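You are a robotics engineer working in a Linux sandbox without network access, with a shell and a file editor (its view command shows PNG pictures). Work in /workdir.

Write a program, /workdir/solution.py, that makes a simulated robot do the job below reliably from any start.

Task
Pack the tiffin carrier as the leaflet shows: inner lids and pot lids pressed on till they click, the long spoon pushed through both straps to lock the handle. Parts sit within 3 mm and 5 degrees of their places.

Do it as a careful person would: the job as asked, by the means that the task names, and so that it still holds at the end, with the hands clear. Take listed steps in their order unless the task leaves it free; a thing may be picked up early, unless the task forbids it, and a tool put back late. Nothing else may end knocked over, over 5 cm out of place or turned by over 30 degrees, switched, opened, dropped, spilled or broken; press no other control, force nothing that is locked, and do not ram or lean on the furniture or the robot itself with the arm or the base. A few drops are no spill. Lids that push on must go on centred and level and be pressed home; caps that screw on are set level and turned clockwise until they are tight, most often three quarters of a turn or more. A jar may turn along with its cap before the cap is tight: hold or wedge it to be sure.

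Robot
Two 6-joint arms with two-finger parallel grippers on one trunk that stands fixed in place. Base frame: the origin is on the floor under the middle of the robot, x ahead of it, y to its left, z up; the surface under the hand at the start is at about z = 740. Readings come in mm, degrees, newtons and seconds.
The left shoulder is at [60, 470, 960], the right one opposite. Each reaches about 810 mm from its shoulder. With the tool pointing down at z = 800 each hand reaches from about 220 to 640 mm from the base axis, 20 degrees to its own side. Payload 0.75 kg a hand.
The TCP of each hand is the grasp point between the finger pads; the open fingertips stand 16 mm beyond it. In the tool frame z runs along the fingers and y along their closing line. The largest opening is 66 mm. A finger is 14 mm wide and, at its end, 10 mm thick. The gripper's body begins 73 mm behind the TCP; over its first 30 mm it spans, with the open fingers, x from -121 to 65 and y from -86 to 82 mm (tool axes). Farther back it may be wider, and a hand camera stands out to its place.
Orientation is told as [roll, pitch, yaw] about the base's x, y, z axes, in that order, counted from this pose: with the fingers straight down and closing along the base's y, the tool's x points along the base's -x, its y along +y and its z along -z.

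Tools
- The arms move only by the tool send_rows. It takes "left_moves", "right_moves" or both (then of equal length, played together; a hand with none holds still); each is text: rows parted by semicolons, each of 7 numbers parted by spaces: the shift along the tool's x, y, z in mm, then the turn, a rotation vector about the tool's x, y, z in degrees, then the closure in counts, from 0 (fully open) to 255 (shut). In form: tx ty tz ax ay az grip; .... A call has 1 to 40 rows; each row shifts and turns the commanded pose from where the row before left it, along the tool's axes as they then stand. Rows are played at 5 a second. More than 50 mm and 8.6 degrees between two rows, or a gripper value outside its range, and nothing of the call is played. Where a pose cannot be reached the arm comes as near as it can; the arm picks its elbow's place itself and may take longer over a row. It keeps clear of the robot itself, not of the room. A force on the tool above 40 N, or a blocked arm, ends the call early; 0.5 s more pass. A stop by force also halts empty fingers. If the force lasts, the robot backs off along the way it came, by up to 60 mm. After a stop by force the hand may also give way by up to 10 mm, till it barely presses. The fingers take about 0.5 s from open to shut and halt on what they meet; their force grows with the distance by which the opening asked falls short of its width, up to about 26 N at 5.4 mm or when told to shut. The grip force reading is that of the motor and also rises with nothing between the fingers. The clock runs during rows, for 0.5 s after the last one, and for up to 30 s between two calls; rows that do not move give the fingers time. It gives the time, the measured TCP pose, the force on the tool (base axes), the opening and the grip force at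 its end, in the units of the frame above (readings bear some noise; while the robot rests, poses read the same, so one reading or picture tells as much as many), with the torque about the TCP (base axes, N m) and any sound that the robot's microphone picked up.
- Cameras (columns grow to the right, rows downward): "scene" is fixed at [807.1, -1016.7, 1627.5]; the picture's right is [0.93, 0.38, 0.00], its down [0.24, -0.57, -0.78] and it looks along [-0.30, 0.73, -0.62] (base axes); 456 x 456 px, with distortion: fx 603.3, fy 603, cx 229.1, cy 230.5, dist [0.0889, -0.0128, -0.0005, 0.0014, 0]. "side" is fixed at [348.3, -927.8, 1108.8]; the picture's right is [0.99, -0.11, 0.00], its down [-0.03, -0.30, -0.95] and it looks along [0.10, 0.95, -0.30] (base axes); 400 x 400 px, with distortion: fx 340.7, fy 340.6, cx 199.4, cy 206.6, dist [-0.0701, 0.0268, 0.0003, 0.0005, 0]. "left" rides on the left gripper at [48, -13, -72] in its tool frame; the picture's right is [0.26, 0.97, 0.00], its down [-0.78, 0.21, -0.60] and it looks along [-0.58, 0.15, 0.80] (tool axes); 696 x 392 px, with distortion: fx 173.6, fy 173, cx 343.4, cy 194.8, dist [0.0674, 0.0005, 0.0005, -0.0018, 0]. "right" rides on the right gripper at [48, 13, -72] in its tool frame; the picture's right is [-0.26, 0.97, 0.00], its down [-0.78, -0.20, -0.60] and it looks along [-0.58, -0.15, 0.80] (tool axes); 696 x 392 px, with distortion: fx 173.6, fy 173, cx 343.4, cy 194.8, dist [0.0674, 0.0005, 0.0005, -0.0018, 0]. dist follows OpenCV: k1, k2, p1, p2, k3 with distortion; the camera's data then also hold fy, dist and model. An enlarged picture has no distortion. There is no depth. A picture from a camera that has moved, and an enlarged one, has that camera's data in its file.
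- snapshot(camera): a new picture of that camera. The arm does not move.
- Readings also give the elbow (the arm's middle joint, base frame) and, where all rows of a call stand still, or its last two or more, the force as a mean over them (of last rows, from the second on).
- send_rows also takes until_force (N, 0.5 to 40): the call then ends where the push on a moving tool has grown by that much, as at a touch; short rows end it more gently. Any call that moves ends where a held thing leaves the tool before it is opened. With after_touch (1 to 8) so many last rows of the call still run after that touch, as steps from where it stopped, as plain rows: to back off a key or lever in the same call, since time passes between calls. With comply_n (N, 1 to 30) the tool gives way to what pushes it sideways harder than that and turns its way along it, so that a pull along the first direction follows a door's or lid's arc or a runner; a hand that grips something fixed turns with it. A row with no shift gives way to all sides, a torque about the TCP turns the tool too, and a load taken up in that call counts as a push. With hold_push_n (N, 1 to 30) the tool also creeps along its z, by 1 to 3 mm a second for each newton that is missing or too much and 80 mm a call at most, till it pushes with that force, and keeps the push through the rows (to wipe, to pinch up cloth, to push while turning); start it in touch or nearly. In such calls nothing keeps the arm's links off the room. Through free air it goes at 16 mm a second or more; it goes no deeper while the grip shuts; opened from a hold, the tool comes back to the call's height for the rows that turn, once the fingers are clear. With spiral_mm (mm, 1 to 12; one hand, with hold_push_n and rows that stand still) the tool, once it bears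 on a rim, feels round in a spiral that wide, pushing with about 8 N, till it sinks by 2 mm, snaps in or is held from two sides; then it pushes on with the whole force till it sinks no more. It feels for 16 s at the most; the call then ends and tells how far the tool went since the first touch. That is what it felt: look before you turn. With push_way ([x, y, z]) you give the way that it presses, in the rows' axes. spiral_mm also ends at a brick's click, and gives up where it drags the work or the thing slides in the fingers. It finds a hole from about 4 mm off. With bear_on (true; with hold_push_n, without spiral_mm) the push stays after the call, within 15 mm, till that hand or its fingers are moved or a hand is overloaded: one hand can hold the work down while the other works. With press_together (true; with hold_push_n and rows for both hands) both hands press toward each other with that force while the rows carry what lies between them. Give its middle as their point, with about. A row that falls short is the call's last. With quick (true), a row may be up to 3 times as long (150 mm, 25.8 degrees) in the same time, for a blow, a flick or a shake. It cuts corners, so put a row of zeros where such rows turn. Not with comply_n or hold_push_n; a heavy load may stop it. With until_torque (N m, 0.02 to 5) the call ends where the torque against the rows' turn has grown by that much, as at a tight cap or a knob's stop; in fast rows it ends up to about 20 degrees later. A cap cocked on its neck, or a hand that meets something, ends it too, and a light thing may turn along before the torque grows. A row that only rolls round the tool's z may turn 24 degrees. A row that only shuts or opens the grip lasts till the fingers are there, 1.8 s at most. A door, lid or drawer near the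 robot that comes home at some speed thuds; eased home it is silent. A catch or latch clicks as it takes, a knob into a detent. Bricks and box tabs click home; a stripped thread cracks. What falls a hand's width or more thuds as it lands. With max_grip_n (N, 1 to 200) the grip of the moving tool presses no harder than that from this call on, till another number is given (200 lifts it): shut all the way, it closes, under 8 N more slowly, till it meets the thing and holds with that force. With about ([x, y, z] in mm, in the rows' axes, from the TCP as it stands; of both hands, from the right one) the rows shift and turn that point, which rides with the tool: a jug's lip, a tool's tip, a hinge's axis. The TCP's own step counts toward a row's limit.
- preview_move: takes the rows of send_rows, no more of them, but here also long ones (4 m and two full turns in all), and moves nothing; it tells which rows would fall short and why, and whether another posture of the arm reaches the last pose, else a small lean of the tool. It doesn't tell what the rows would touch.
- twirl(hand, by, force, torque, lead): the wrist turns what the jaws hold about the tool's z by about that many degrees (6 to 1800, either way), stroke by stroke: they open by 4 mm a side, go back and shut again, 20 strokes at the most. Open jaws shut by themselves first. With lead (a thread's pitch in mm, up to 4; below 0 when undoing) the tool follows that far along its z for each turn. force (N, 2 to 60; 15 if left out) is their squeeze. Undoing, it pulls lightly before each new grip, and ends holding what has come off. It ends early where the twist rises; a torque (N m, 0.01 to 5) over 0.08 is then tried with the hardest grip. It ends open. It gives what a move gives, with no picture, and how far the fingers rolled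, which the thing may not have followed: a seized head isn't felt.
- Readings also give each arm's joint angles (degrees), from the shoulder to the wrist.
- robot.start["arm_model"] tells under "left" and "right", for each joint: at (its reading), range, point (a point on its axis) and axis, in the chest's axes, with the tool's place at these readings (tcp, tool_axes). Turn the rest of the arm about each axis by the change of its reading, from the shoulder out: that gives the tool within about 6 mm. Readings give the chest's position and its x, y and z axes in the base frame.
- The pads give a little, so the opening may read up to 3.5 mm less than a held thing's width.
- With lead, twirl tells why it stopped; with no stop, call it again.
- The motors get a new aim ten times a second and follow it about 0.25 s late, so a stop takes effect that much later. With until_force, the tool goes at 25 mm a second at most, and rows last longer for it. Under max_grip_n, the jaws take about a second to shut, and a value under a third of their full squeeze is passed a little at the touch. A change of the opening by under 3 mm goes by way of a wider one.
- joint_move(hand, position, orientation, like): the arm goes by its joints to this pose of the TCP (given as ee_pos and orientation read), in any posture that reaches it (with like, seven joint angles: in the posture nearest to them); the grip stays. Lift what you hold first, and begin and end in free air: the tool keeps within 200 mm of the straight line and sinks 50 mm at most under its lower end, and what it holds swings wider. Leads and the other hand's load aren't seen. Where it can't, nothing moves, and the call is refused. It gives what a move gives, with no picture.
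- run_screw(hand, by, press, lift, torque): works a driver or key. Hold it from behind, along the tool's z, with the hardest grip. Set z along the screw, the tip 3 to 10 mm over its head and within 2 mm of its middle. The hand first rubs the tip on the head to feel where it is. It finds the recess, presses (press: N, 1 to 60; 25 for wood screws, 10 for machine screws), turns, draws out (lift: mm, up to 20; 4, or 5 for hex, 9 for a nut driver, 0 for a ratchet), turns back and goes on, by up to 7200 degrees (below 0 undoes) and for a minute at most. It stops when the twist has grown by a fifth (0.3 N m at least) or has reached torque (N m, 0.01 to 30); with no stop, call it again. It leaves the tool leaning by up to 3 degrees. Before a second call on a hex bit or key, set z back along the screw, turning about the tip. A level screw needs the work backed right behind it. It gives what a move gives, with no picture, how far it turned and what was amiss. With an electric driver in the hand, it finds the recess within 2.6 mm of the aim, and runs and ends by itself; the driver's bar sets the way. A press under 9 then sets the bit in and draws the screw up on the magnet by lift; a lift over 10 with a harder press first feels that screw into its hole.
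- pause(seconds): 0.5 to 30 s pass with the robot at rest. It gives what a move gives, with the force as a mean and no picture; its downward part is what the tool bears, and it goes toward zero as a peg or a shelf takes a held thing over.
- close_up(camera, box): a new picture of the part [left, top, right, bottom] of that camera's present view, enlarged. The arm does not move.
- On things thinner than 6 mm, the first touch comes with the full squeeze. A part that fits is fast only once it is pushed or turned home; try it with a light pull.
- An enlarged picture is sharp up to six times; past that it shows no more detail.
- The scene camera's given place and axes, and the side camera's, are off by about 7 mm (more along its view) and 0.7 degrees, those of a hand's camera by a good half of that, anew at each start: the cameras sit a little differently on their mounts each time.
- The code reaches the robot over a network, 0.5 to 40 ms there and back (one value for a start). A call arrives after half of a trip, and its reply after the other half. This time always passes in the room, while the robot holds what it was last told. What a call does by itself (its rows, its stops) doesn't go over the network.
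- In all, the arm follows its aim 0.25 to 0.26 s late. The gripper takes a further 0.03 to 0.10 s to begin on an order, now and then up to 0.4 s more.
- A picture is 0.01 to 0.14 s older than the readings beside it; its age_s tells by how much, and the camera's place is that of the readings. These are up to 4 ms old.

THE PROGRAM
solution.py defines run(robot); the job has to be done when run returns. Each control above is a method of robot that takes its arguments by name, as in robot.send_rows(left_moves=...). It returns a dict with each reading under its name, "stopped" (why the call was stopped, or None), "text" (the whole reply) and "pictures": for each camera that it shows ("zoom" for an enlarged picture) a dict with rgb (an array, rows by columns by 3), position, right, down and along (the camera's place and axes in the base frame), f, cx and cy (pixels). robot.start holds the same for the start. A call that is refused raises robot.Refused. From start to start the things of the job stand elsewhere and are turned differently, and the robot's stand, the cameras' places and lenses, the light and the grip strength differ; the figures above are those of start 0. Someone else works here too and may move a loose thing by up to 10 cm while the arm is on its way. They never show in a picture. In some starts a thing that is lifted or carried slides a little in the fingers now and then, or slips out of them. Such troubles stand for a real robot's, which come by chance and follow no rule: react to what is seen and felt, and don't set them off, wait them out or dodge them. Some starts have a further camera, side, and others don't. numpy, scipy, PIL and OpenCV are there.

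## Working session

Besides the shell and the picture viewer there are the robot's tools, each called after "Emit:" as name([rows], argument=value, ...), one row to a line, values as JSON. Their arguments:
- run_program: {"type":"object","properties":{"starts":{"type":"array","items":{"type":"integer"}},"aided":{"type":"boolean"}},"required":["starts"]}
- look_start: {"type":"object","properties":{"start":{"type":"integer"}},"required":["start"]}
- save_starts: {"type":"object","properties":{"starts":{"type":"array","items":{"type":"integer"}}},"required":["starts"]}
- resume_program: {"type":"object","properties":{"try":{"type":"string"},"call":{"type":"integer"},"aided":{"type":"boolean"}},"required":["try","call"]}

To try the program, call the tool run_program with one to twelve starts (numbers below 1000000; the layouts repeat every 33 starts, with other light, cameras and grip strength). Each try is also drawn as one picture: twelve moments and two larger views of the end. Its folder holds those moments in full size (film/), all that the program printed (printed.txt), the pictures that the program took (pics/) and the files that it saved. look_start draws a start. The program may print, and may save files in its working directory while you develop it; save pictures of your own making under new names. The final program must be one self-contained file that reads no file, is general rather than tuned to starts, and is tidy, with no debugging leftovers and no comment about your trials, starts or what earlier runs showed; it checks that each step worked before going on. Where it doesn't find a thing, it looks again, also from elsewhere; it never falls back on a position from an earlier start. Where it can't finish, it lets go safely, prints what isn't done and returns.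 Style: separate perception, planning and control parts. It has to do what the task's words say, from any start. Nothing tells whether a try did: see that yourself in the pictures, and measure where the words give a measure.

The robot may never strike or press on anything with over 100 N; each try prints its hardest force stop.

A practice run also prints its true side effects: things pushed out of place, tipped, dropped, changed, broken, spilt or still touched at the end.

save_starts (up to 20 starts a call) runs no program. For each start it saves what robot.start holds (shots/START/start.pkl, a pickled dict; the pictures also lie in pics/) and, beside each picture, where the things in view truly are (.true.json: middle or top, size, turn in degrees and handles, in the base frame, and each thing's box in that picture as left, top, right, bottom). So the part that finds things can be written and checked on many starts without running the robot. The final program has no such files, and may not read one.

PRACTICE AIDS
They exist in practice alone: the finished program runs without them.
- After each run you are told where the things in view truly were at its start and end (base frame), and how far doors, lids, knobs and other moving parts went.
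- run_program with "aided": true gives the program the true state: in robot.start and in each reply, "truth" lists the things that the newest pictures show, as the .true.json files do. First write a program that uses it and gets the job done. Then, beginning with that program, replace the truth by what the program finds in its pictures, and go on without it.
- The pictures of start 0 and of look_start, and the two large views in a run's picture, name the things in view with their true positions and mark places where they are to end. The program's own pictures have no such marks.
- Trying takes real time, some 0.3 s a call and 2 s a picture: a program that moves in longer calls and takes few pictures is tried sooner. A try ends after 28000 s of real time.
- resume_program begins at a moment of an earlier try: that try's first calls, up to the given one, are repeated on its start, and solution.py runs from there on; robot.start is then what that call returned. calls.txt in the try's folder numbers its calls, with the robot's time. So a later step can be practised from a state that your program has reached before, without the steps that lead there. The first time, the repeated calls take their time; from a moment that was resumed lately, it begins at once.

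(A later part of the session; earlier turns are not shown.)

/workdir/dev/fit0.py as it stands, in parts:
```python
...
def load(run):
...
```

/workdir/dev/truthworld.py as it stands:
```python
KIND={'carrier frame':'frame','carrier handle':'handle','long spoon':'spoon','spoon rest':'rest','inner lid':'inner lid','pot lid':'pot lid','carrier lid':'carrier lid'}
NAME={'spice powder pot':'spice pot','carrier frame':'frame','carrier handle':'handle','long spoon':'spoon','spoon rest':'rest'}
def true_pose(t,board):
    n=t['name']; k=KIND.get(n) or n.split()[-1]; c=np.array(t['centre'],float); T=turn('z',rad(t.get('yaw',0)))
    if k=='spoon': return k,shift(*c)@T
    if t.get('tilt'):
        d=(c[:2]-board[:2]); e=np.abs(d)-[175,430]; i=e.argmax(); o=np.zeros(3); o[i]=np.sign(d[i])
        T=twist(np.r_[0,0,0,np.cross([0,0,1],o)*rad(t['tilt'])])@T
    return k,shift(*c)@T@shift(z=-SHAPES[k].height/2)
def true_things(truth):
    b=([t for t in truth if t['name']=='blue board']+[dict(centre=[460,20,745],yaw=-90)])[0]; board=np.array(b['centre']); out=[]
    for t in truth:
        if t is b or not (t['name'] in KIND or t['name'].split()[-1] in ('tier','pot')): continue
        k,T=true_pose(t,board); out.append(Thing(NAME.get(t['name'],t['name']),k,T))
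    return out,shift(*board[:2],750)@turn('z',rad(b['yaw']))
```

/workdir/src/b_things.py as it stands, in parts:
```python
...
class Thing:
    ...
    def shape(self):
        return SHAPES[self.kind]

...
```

```bash
cd /workdir; cat > /tmp/st.py <<'E'
import pickle,glob,re,numpy as np
for d in sorted(glob.glob('shots/*'),key=lambda s:int(re.findall(r'\d+',s)[0])):
    s=pickle.load(open(d+'/start.pkl','rb')); n=int(d[6:])
    print(n,n%33,'L',np.round(s['left_ee_pos']),np.round(s['left_orientation']),np.round(s['left_elbow']),'R',np.round(s['right_ee_pos']),np.round(s['right_orientation']),list(s['pictures']), np.round(s['pictures']['scene']['position']))
E
python3 /tmp/st.py | sed 's/  */ /g'
```

```text
0 0 L [332. 119. 998.] [ 1. 0. -0.] [ 152. 353. 1228.] R [ 351. -225. 1036.] [-0. 1. 0.] ['scene', 'right', 'left', 'side'] [ 807. -1017. 1628.]
1 1 L [ 362. 208. 1026.] [ 0. 1. -0.] [ 137. 402. 1249.] R [ 326. -134. 1034.] [-1. 1. 0.] ['scene', 'right', 'left', 'side'] [ 121. -871. 1714.]
2 2 L [ 348. 52. 1030.] [ 1. 0. -0.] [ 181. 293. 1175.] R [ 440. -328. 1036.] [-0. 1. 0.] ['scene', 'right', 'left', 'side'] [ 874. -584. 1581.]
3 3 L [ 281. 66. 1051.] [ 1. 0. -0.] [ 139. 326. 1216.] R [ 312. -166. 1102.] [-1. 0. 0.] ['scene', 'right', 'left', 'side'] [ 602. -546. 1654.]
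4 4 L [ 361. 209. 1058.] [ 0. 1. -0.] [ 136. 404. 1248.] R [ 336. -107. 1021.] [-1. 0. 0.] ['scene', 'right', 'left', 'side'] [ 443. -688. 1434.]
5 5 L [ 316. 156. 1057.] [ 1. 1. -0.] [ 130. 387. 1247.] R [ 314. -162. 1044.] [-0. 1. 0.] ['scene', 'right', 'left', 'side'] [ -176. -1592. 2270.]
6 6 L [331. 123. 998.] [ 1. 0. -0.] [ 147. 356. 1227.] R [ 315. -160. 1049.] [-0. 0. 0.] ['scene', 'right', 'left', 'side'] [ 771. -354. 1727.]
7 7 L [ 334. 115. 1019.] [ 1. 0. -0.] [ 154. 350. 1225.] R [ 298. -189. 1118.] [-1. 0. 0.] ['scene', 'right', 'left', 'side'] [ 334. -595. 1666.]
8 8 L [350. 32. 997.] [ 1. 1. -0.] [ 188. 276. 1159.] R [ 356. -361. 1025.] [-0. 1. 0.] ['scene', 'right', 'left', 'side'] [ 60. -590. 1744.]
9 9 L [ 339. 703. 1067.] [-1. 1. 0.] [ 112. 515. 1258.] R [ 309. -172. 1107.] [-1. 1. 0.] ['scene', 'right', 'left', 'side'] [ -324. -1662. 2154.]
10 10 L [340. 93. 997.] [ 1. 1. -0.] [ 162. 332. 1210.] R [ 447. -333. 1022.] [-0. 1. 0.] ['scene', 'right', 'left', 'side'] [ -562. -1059. 1923.]
11 11 L [ 257. 648. 1068.] [-1. 1. 0.] [ 38. 449. 1266.] R [ 421. -238. 999.] [-0. 1. 0.] ['scene', 'right', 'left', 'side'] [ 53. 654. 1720.]
12 12 L [ 282. 64. 1059.] [ 1. 0. -0.] [ 140. 322. 1215.] R [ 390. -313. 1086.] [-0. 1. 0.] ['scene', 'right', 'left', 'side'] [ 746. -618. 1599.]
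13 13 L [ 317. 155. 1056.] [ 1. 1. -0.] [ 130. 386. 1245.] R [ 331. -121. 998.] [-1. 0. 0.] ['scene', 'right', 'left', 'side'] [ 577. -531. 1671.]
14 14 L [ 283. 54. 1076.] [ 1. 0. -0.] [ 149. 308. 1204.] R [ 330. -256. 1038.] [-0. 0. 0.] ['scene', 'right', 'left', 'side'] [-235. -976. 2247.]
15 15 L [338. 98. 998.] [ 1. 1. -0.] [ 157. 336. 1212.] R [ 347. -282. 1031.] [-0. 1. 0.] ['scene', 'right', 'left', 'side'] [ 49. -449. 1712.]
16 16 L [ 338. 102. 1027.] [ 1. 0. -0.] [ 158. 341. 1216.] R [ 357. -216. 1051.] [-1. 1. 0.] ['scene', 'right', 'left', 'side'] [ 724. -613. 1590.]
17 17 L [ 312. 166. 1052.] [ 1. 1. -0.] [ 122. 398. 1251.] R [ 331. -118. 998.] [-1. 1. 0.] ['scene', 'right', 'left', 'side'] [ -565. -1041. 1854.]
18 18 L [351. 23. 996.] [ 1. 1. -0.] [ 192. 269. 1151.] R [ 374. -323. 1030.] [-0. 1. 0.] ['scene', 'right', 'left', 'side'] [ -443. -1644. 2171.]
19 19 L [325. 139. 999.] [ 1. 0. -0.] [ 142. 367. 1236.] R [ 374. -185. 998.] [-1. 1. 0.] ['scene', 'right', 'left', 'side'] [-149. -636. 1948.]
20 20 L [328. 130. 998.] [ 1. 1. -0.] [ 142. 360. 1230.] R [ 300. -187. 1106.] [-1. 0. 0.] ['scene', 'right', 'left', 'side'] [ 634. -729. 1473.]
21 21 L [348. 52. 997.] [ 1. 1. -0.] [ 178. 294. 1180.] R [ 329. -257. 1046.] [-0. 1. 0.] ['scene', 'right', 'left', 'side'] [ 786. -629. 1588.]
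22 22 L [ 333. 116. 1034.] [ 1. 1. -0.] [ 154. 352. 1226.] R [ 323. -140. 1033.] [-1. 1. 0.] ['scene', 'right', 'left', 'side'] [ 269. -769. 1422.]
23 23 L [338. 98. 999.] [ 1. 1. -0.] [ 164. 339. 1215.] R [ 261. -123. 1082.] [-1. 0. 0.] ['scene', 'right', 'left', 'side'] [ 551. -724. 1544.]
24 24 L [329. 127. 998.] [ 1. 1. -0.] [ 146. 360. 1228.] R [ 374. -185. 998.] [-1. 1. 0.] ['scene', 'right', 'left', 'side'] [ 714. 478. 1710.]
25 25 L [ 339. 98. 1043.] [ 1. 0. -0.] [ 160. 335. 1216.] R [ 430. -301. 1021.] [-0. 1. 0.] ['scene', 'right', 'left', 'side'] [ 820. -586. 1585.]
26 26 L [ 329. 128. 1024.] [ 1. 0. -0.] [ 144. 361. 1233.] R [ 314. -162. 1056.] [-0. 0. 0.] ['scene', 'right', 'left', 'side'] [ 705. -585. 1598.]
27 27 L [ 368. 196. 1020.] [ 1. 1. -0.] [ 150. 393. 1245.] R [ 325. -138. 1044.] [-1. 1. 0.] ['scene', 'right', 'left', 'side'] [ 230. -697. 1429.]
28 28 L [ 271. 101. 1063.] [ 1. 0. -0.] [ 125. 361. 1236.] R [ 333. -116. 1045.] [-1. 0. 0.] ['scene', 'right', 'left', 'side'] [ 333. 595. 1711.]
29 29 L [ 334. 115. 1051.] [ 1. 1. -0.] [ 151. 350. 1223.] R [ 323. -140. 1050.] [-0. 0. 0.] ['scene', 'right', 'left', 'side'] [ 143. -774. 1516.]
30 30 L [ 286. 37. 1041.] [ 1. 0. -0.] [ 149. 297. 1195.] R [ 425. -312. 1048.] [-0. 1. 0.] ['scene', 'right', 'left', 'side'] [ 792. 516. 1601.]
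31 31 L [349. 44. 997.] [ 1. 0. -0.] [ 184. 287. 1173.] R [ 294. -197. 1120.] [-1. 0. 0.] ['scene', 'right', 'left', 'side'] [ 825. -840. 1886.]
32 32 L [367. 197. 999.] [ 0. 1. -0.] [ 146. 394. 1243.] R [ 371. -190. 1027.] [-1. 1. 0.] ['scene', 'right', 'left', 'side'] [ 177. -1071. 1607.]
35 2 L [ 279. 73. 1065.] [ 1. 0. -0.] [ 137. 328. 1222.] R [ 316. -272. 1079.] [-0. 1. 0.] ['scene', 'right', 'left', 'side'] [ -78. -1409. 1858.]
68 2 L [ 293. 602. 1164.] [-1. 1. 0.] [ 49. 464. 1268.] R [ 405. -304. 1080.] [-0. 1. 0.] ['scene', 'right', 'left', 'side'] [ 56. 575. 1814.]
101 2 L [ 340. 92. 1033.] [ 1. 0. -0.] [ 164. 330. 1212.] R [ 439. -321. 1034.] [-0. 1. 0.] ['scene', 'right', 'left', 'side'] [ 879. -1426. 1835.]
133 1 L [ 240. 665. 1062.] [-1. 1. 0.] [ 42. 448. 1261.] R [ 338. -102. 1042.] [-1. 0. 0.] ['scene', 'right', 'left', 'side'] [ 20. 772. 1612.]
134 2 L [346. 68. 997.] [ 1. 0. -0.] [ 175. 309. 1196.] R [ 282. -214. 1121.] [-1. 0. 0.] ['scene', 'right', 'left', 'side'] [ 78. -725. 1539.]
135 3 L [344. 73. 998.] [ 1. 1. -0.] [ 173. 318. 1198.] R [ 316. -158. 1052.] [-0. 0. 0.] ['scene', 'right', 'left', 'side'] [ 632. 602. 1675.]
136 4 L [ 302. 183. 1108.] [ 0. 0. -0.] [ 112. 407. 1250.] R [ 335. -110. 998.] [-1. 1. 0.] ['scene', 'right', 'left', 'side'] [ 102. -346. 1682.]
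137 5 L [ 270. 102. 1062.] [ 1. 0. -0.] [ 127. 357. 1237.] R [ 316. -156. 1086.] [-0. 1. 0.] ['scene', 'right', 'left', 'side'] [ 241. -992. 1695.]
138 6 L [ 318. 154. 1044.] [ 1. 1. -0.] [ 132. 384. 1244.] R [ 370. -192. 998.] [-1. 1. 0.] ['scene', 'right', 'left', 'side'] [ 748. 638. 1638.]
139 7 L [ 270. 105. 1068.] [ 1. 0. -0.] [ 122. 360. 1239.] R [ 319. -151. 1050.] [-1. 0. 0.] ['scene', 'right', 'left', 'side'] [ 779. 460. 1675.]
140 8 L [ 288. -3. 1055.] [ 1. 0. -0.] [ 174. 235. 1114.] R [ 446. -363. 1044.] [-0. 1. 0.] ['scene', 'right', 'left', 'side'] [ 782. 436. 1687.]
141 9 L [338. 702. 989.] [-1. 1. 0.] [ 119. 519. 1258.] R [ 312. -166. 1076.] [-1. 1. 0.] ['scene', 'right', 'left', 'side'] [ 84. 728. 1761.]
142 10 L [ 351. 34. 1024.] [ 1. 0. -0.] [ 191. 275. 1157.] R [ 412. -306. 1057.] [-0. 1. 0.] ['scene', 'right', 'left', 'side'] [ -54. -802. 1914.]
143 11 L [ 276. 88. 1074.] [ 1. 0. -0.] [ 131. 344. 1232.] R [ 365. -203. 1024.] [-1. 1. 0.] ['scene', 'right', 'left', 'side'] [ 203. -458. 1690.]
144 12 L [ 287. 29. 1058.] [ 1. 0. -0.] [ 154. 284. 1183.] R [ 387. -307. 1087.] [-0. 1. 0.] ['scene', 'right', 'left', 'side'] [ 95. -762. 1420.]
145 13 L [332. 116. 998.] [ 1. 1. -0.] [ 151. 348. 1226.] R [ 390. -228. 1031.] [-1. 1. 0.] ['scene', 'right', 'left', 'side'] [-130. -863. 2282.]
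146 14 L [ 339. 95. 1022.] [ 1. 1. -0.] [ 161. 335. 1217.] R [ 367. -268. 1026.] [-0. 1. 0.] ['scene', 'right', 'left', 'side'] [ 593. -819. 1473.]
147 15 L [ 343. 80. 1024.] [ 1. 1. -0.] [ 170. 321. 1202.] R [ 322. -266. 1114.] [-0. 1. 0.] ['scene', 'right', 'left', 'side'] [ 306. -854. 1426.]
167 2 L [346. 68. 998.] [ 1. 0. -0.] [ 173. 307. 1194.] R [ 358. -216. 1061.] [-0. 1. 0.] ['scene', 'right', 'left', 'side'] [ 664. -732. 1563.]
200 2 L [ 285. 43. 1057.] [ 1. 0. -0.] [ 149. 299. 1198.] R [ 342. -239. 1068.] [-0. 1. 0.] ['scene', 'right', 'left', 'side'] [ 144. -1045. 1752.]
```

```bash
cd /workdir; python3 - <<'E'
import cv2,numpy as np
rows=[]
for n in (68,141,133):
    ims=[cv2.imread('shots/%d/pics/000_%s.png'%(n,c)) for c in('left','side','scene')]
    rows.append(np.hstack([cv2.resize(i,(i.shape[1]*400//i.shape[0],400)) for i in ims]))
cv2.imwrite('/tmp/m.png',np.vstack(rows))
E
python3 - <<'E'
import pickle
for n in(68,141,133):
    s=pickle.load(open('/workdir/shots/%d/start.pkl'%n,'rb')); print(n,{k:s['pictures']['side'][k] for k in('position','along')},s['left_joint angles'])
E
```

```text
68 {'position': array([ 137.6, -916.5, 1239.6]), 'along': array([ 0.3327,  0.8385, -0.4315])} [-29.6, -13.4, 0.0, 84.4, 0.0, 110.3, -29.6]
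141 {'position': array([ 343. , -874.6, 1170.2]), 'along': array([ 0.1478,  0.9291, -0.3391])} [-39.8, 3.0, 0.0, 100.2, 0.0, 78.5, -39.7]
133 {'position': array([ 225.2, -789.6, 1093. ]), 'along': array([ 0.2693,  0.9313, -0.2451])} [-47.2, -16.8, 0.0, 107.4, -0.1, 90.7, -47.2]
```

View /tmp/m.png

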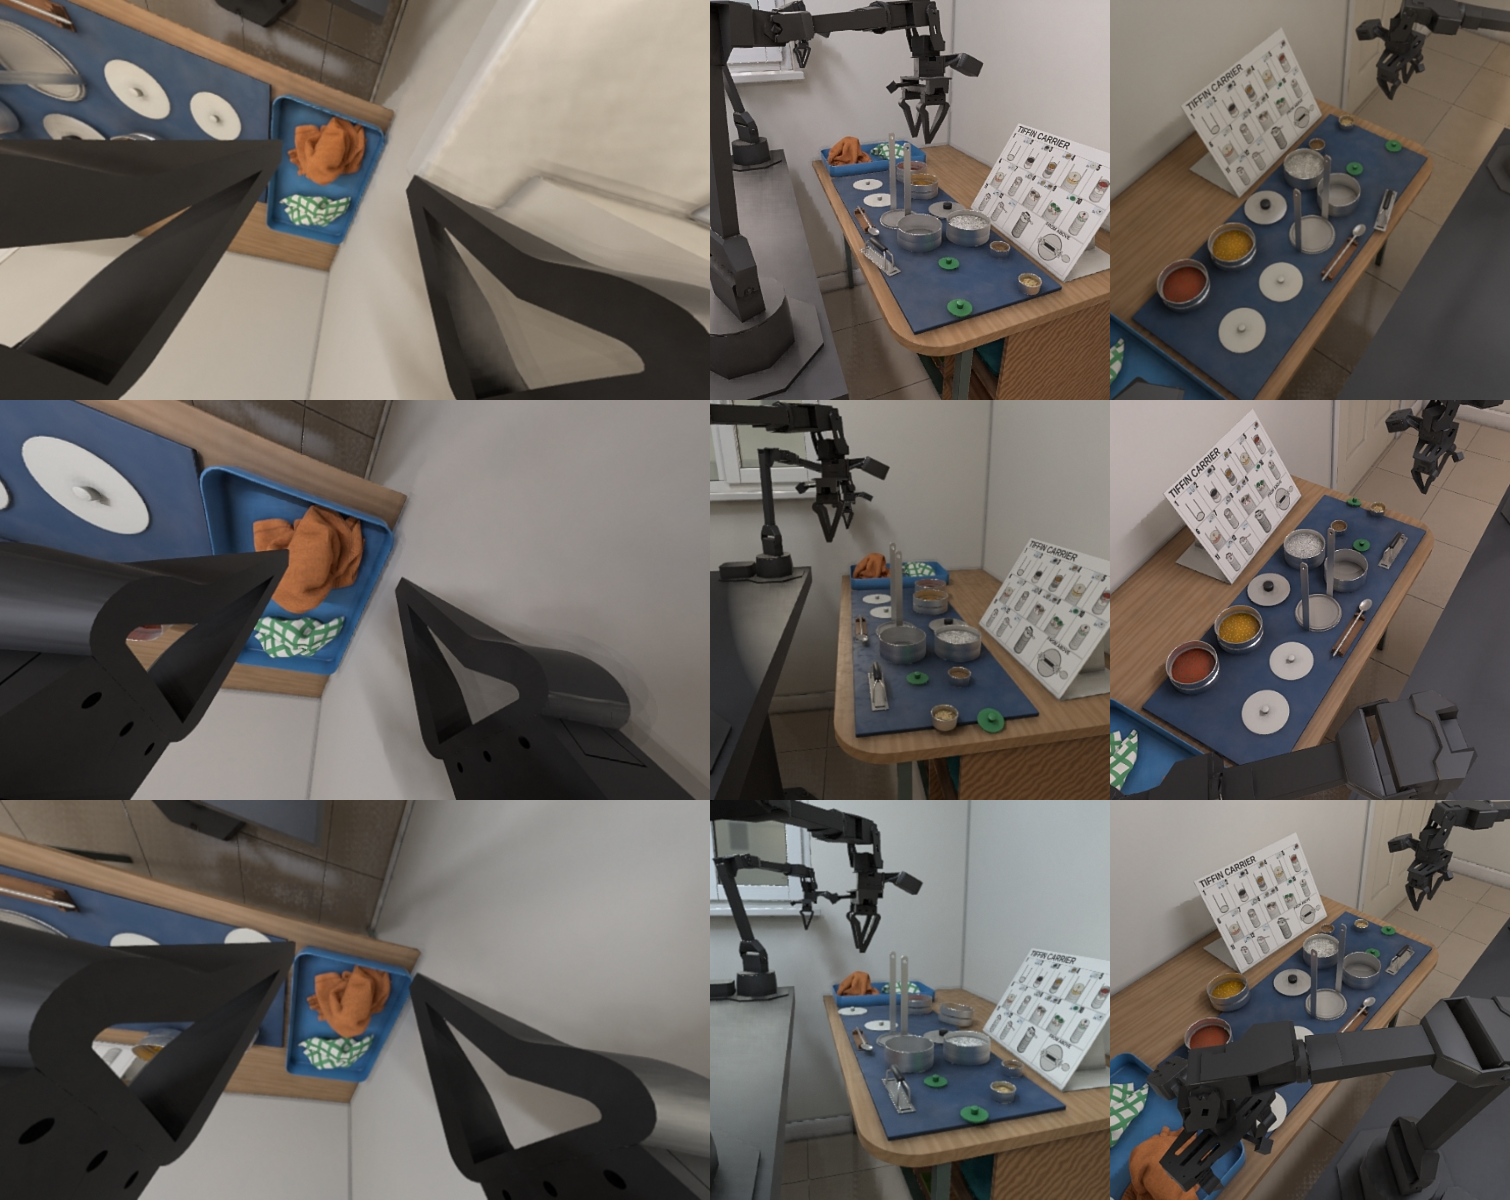

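```bash
cd /workdir; ls; wc -l src/*; cat dev/build.sh
```

```text
dev
log.txt
pics
runs
shots
solution.py
src
src_023
src_026
src_028
src_030
start0
   218 src/a_geometry.py
   332 src/b_things.py
   326 src/c_perception.py
   436 src/d_finding.py
   458 src/e_planning.py
   155 src/f_control.py
   542 src/g_job.py
  2467 total
#!/bin/bash
cd /workdir; cat src/[a-g]_*.py > solution.py
if [ "$1" = dev ]; then head -2 dev/truthworld.py >> solution.py; cat dev/logger.py $2 >> solution.py; fi
python3 -c "exec(open('solution.py').read())"
```

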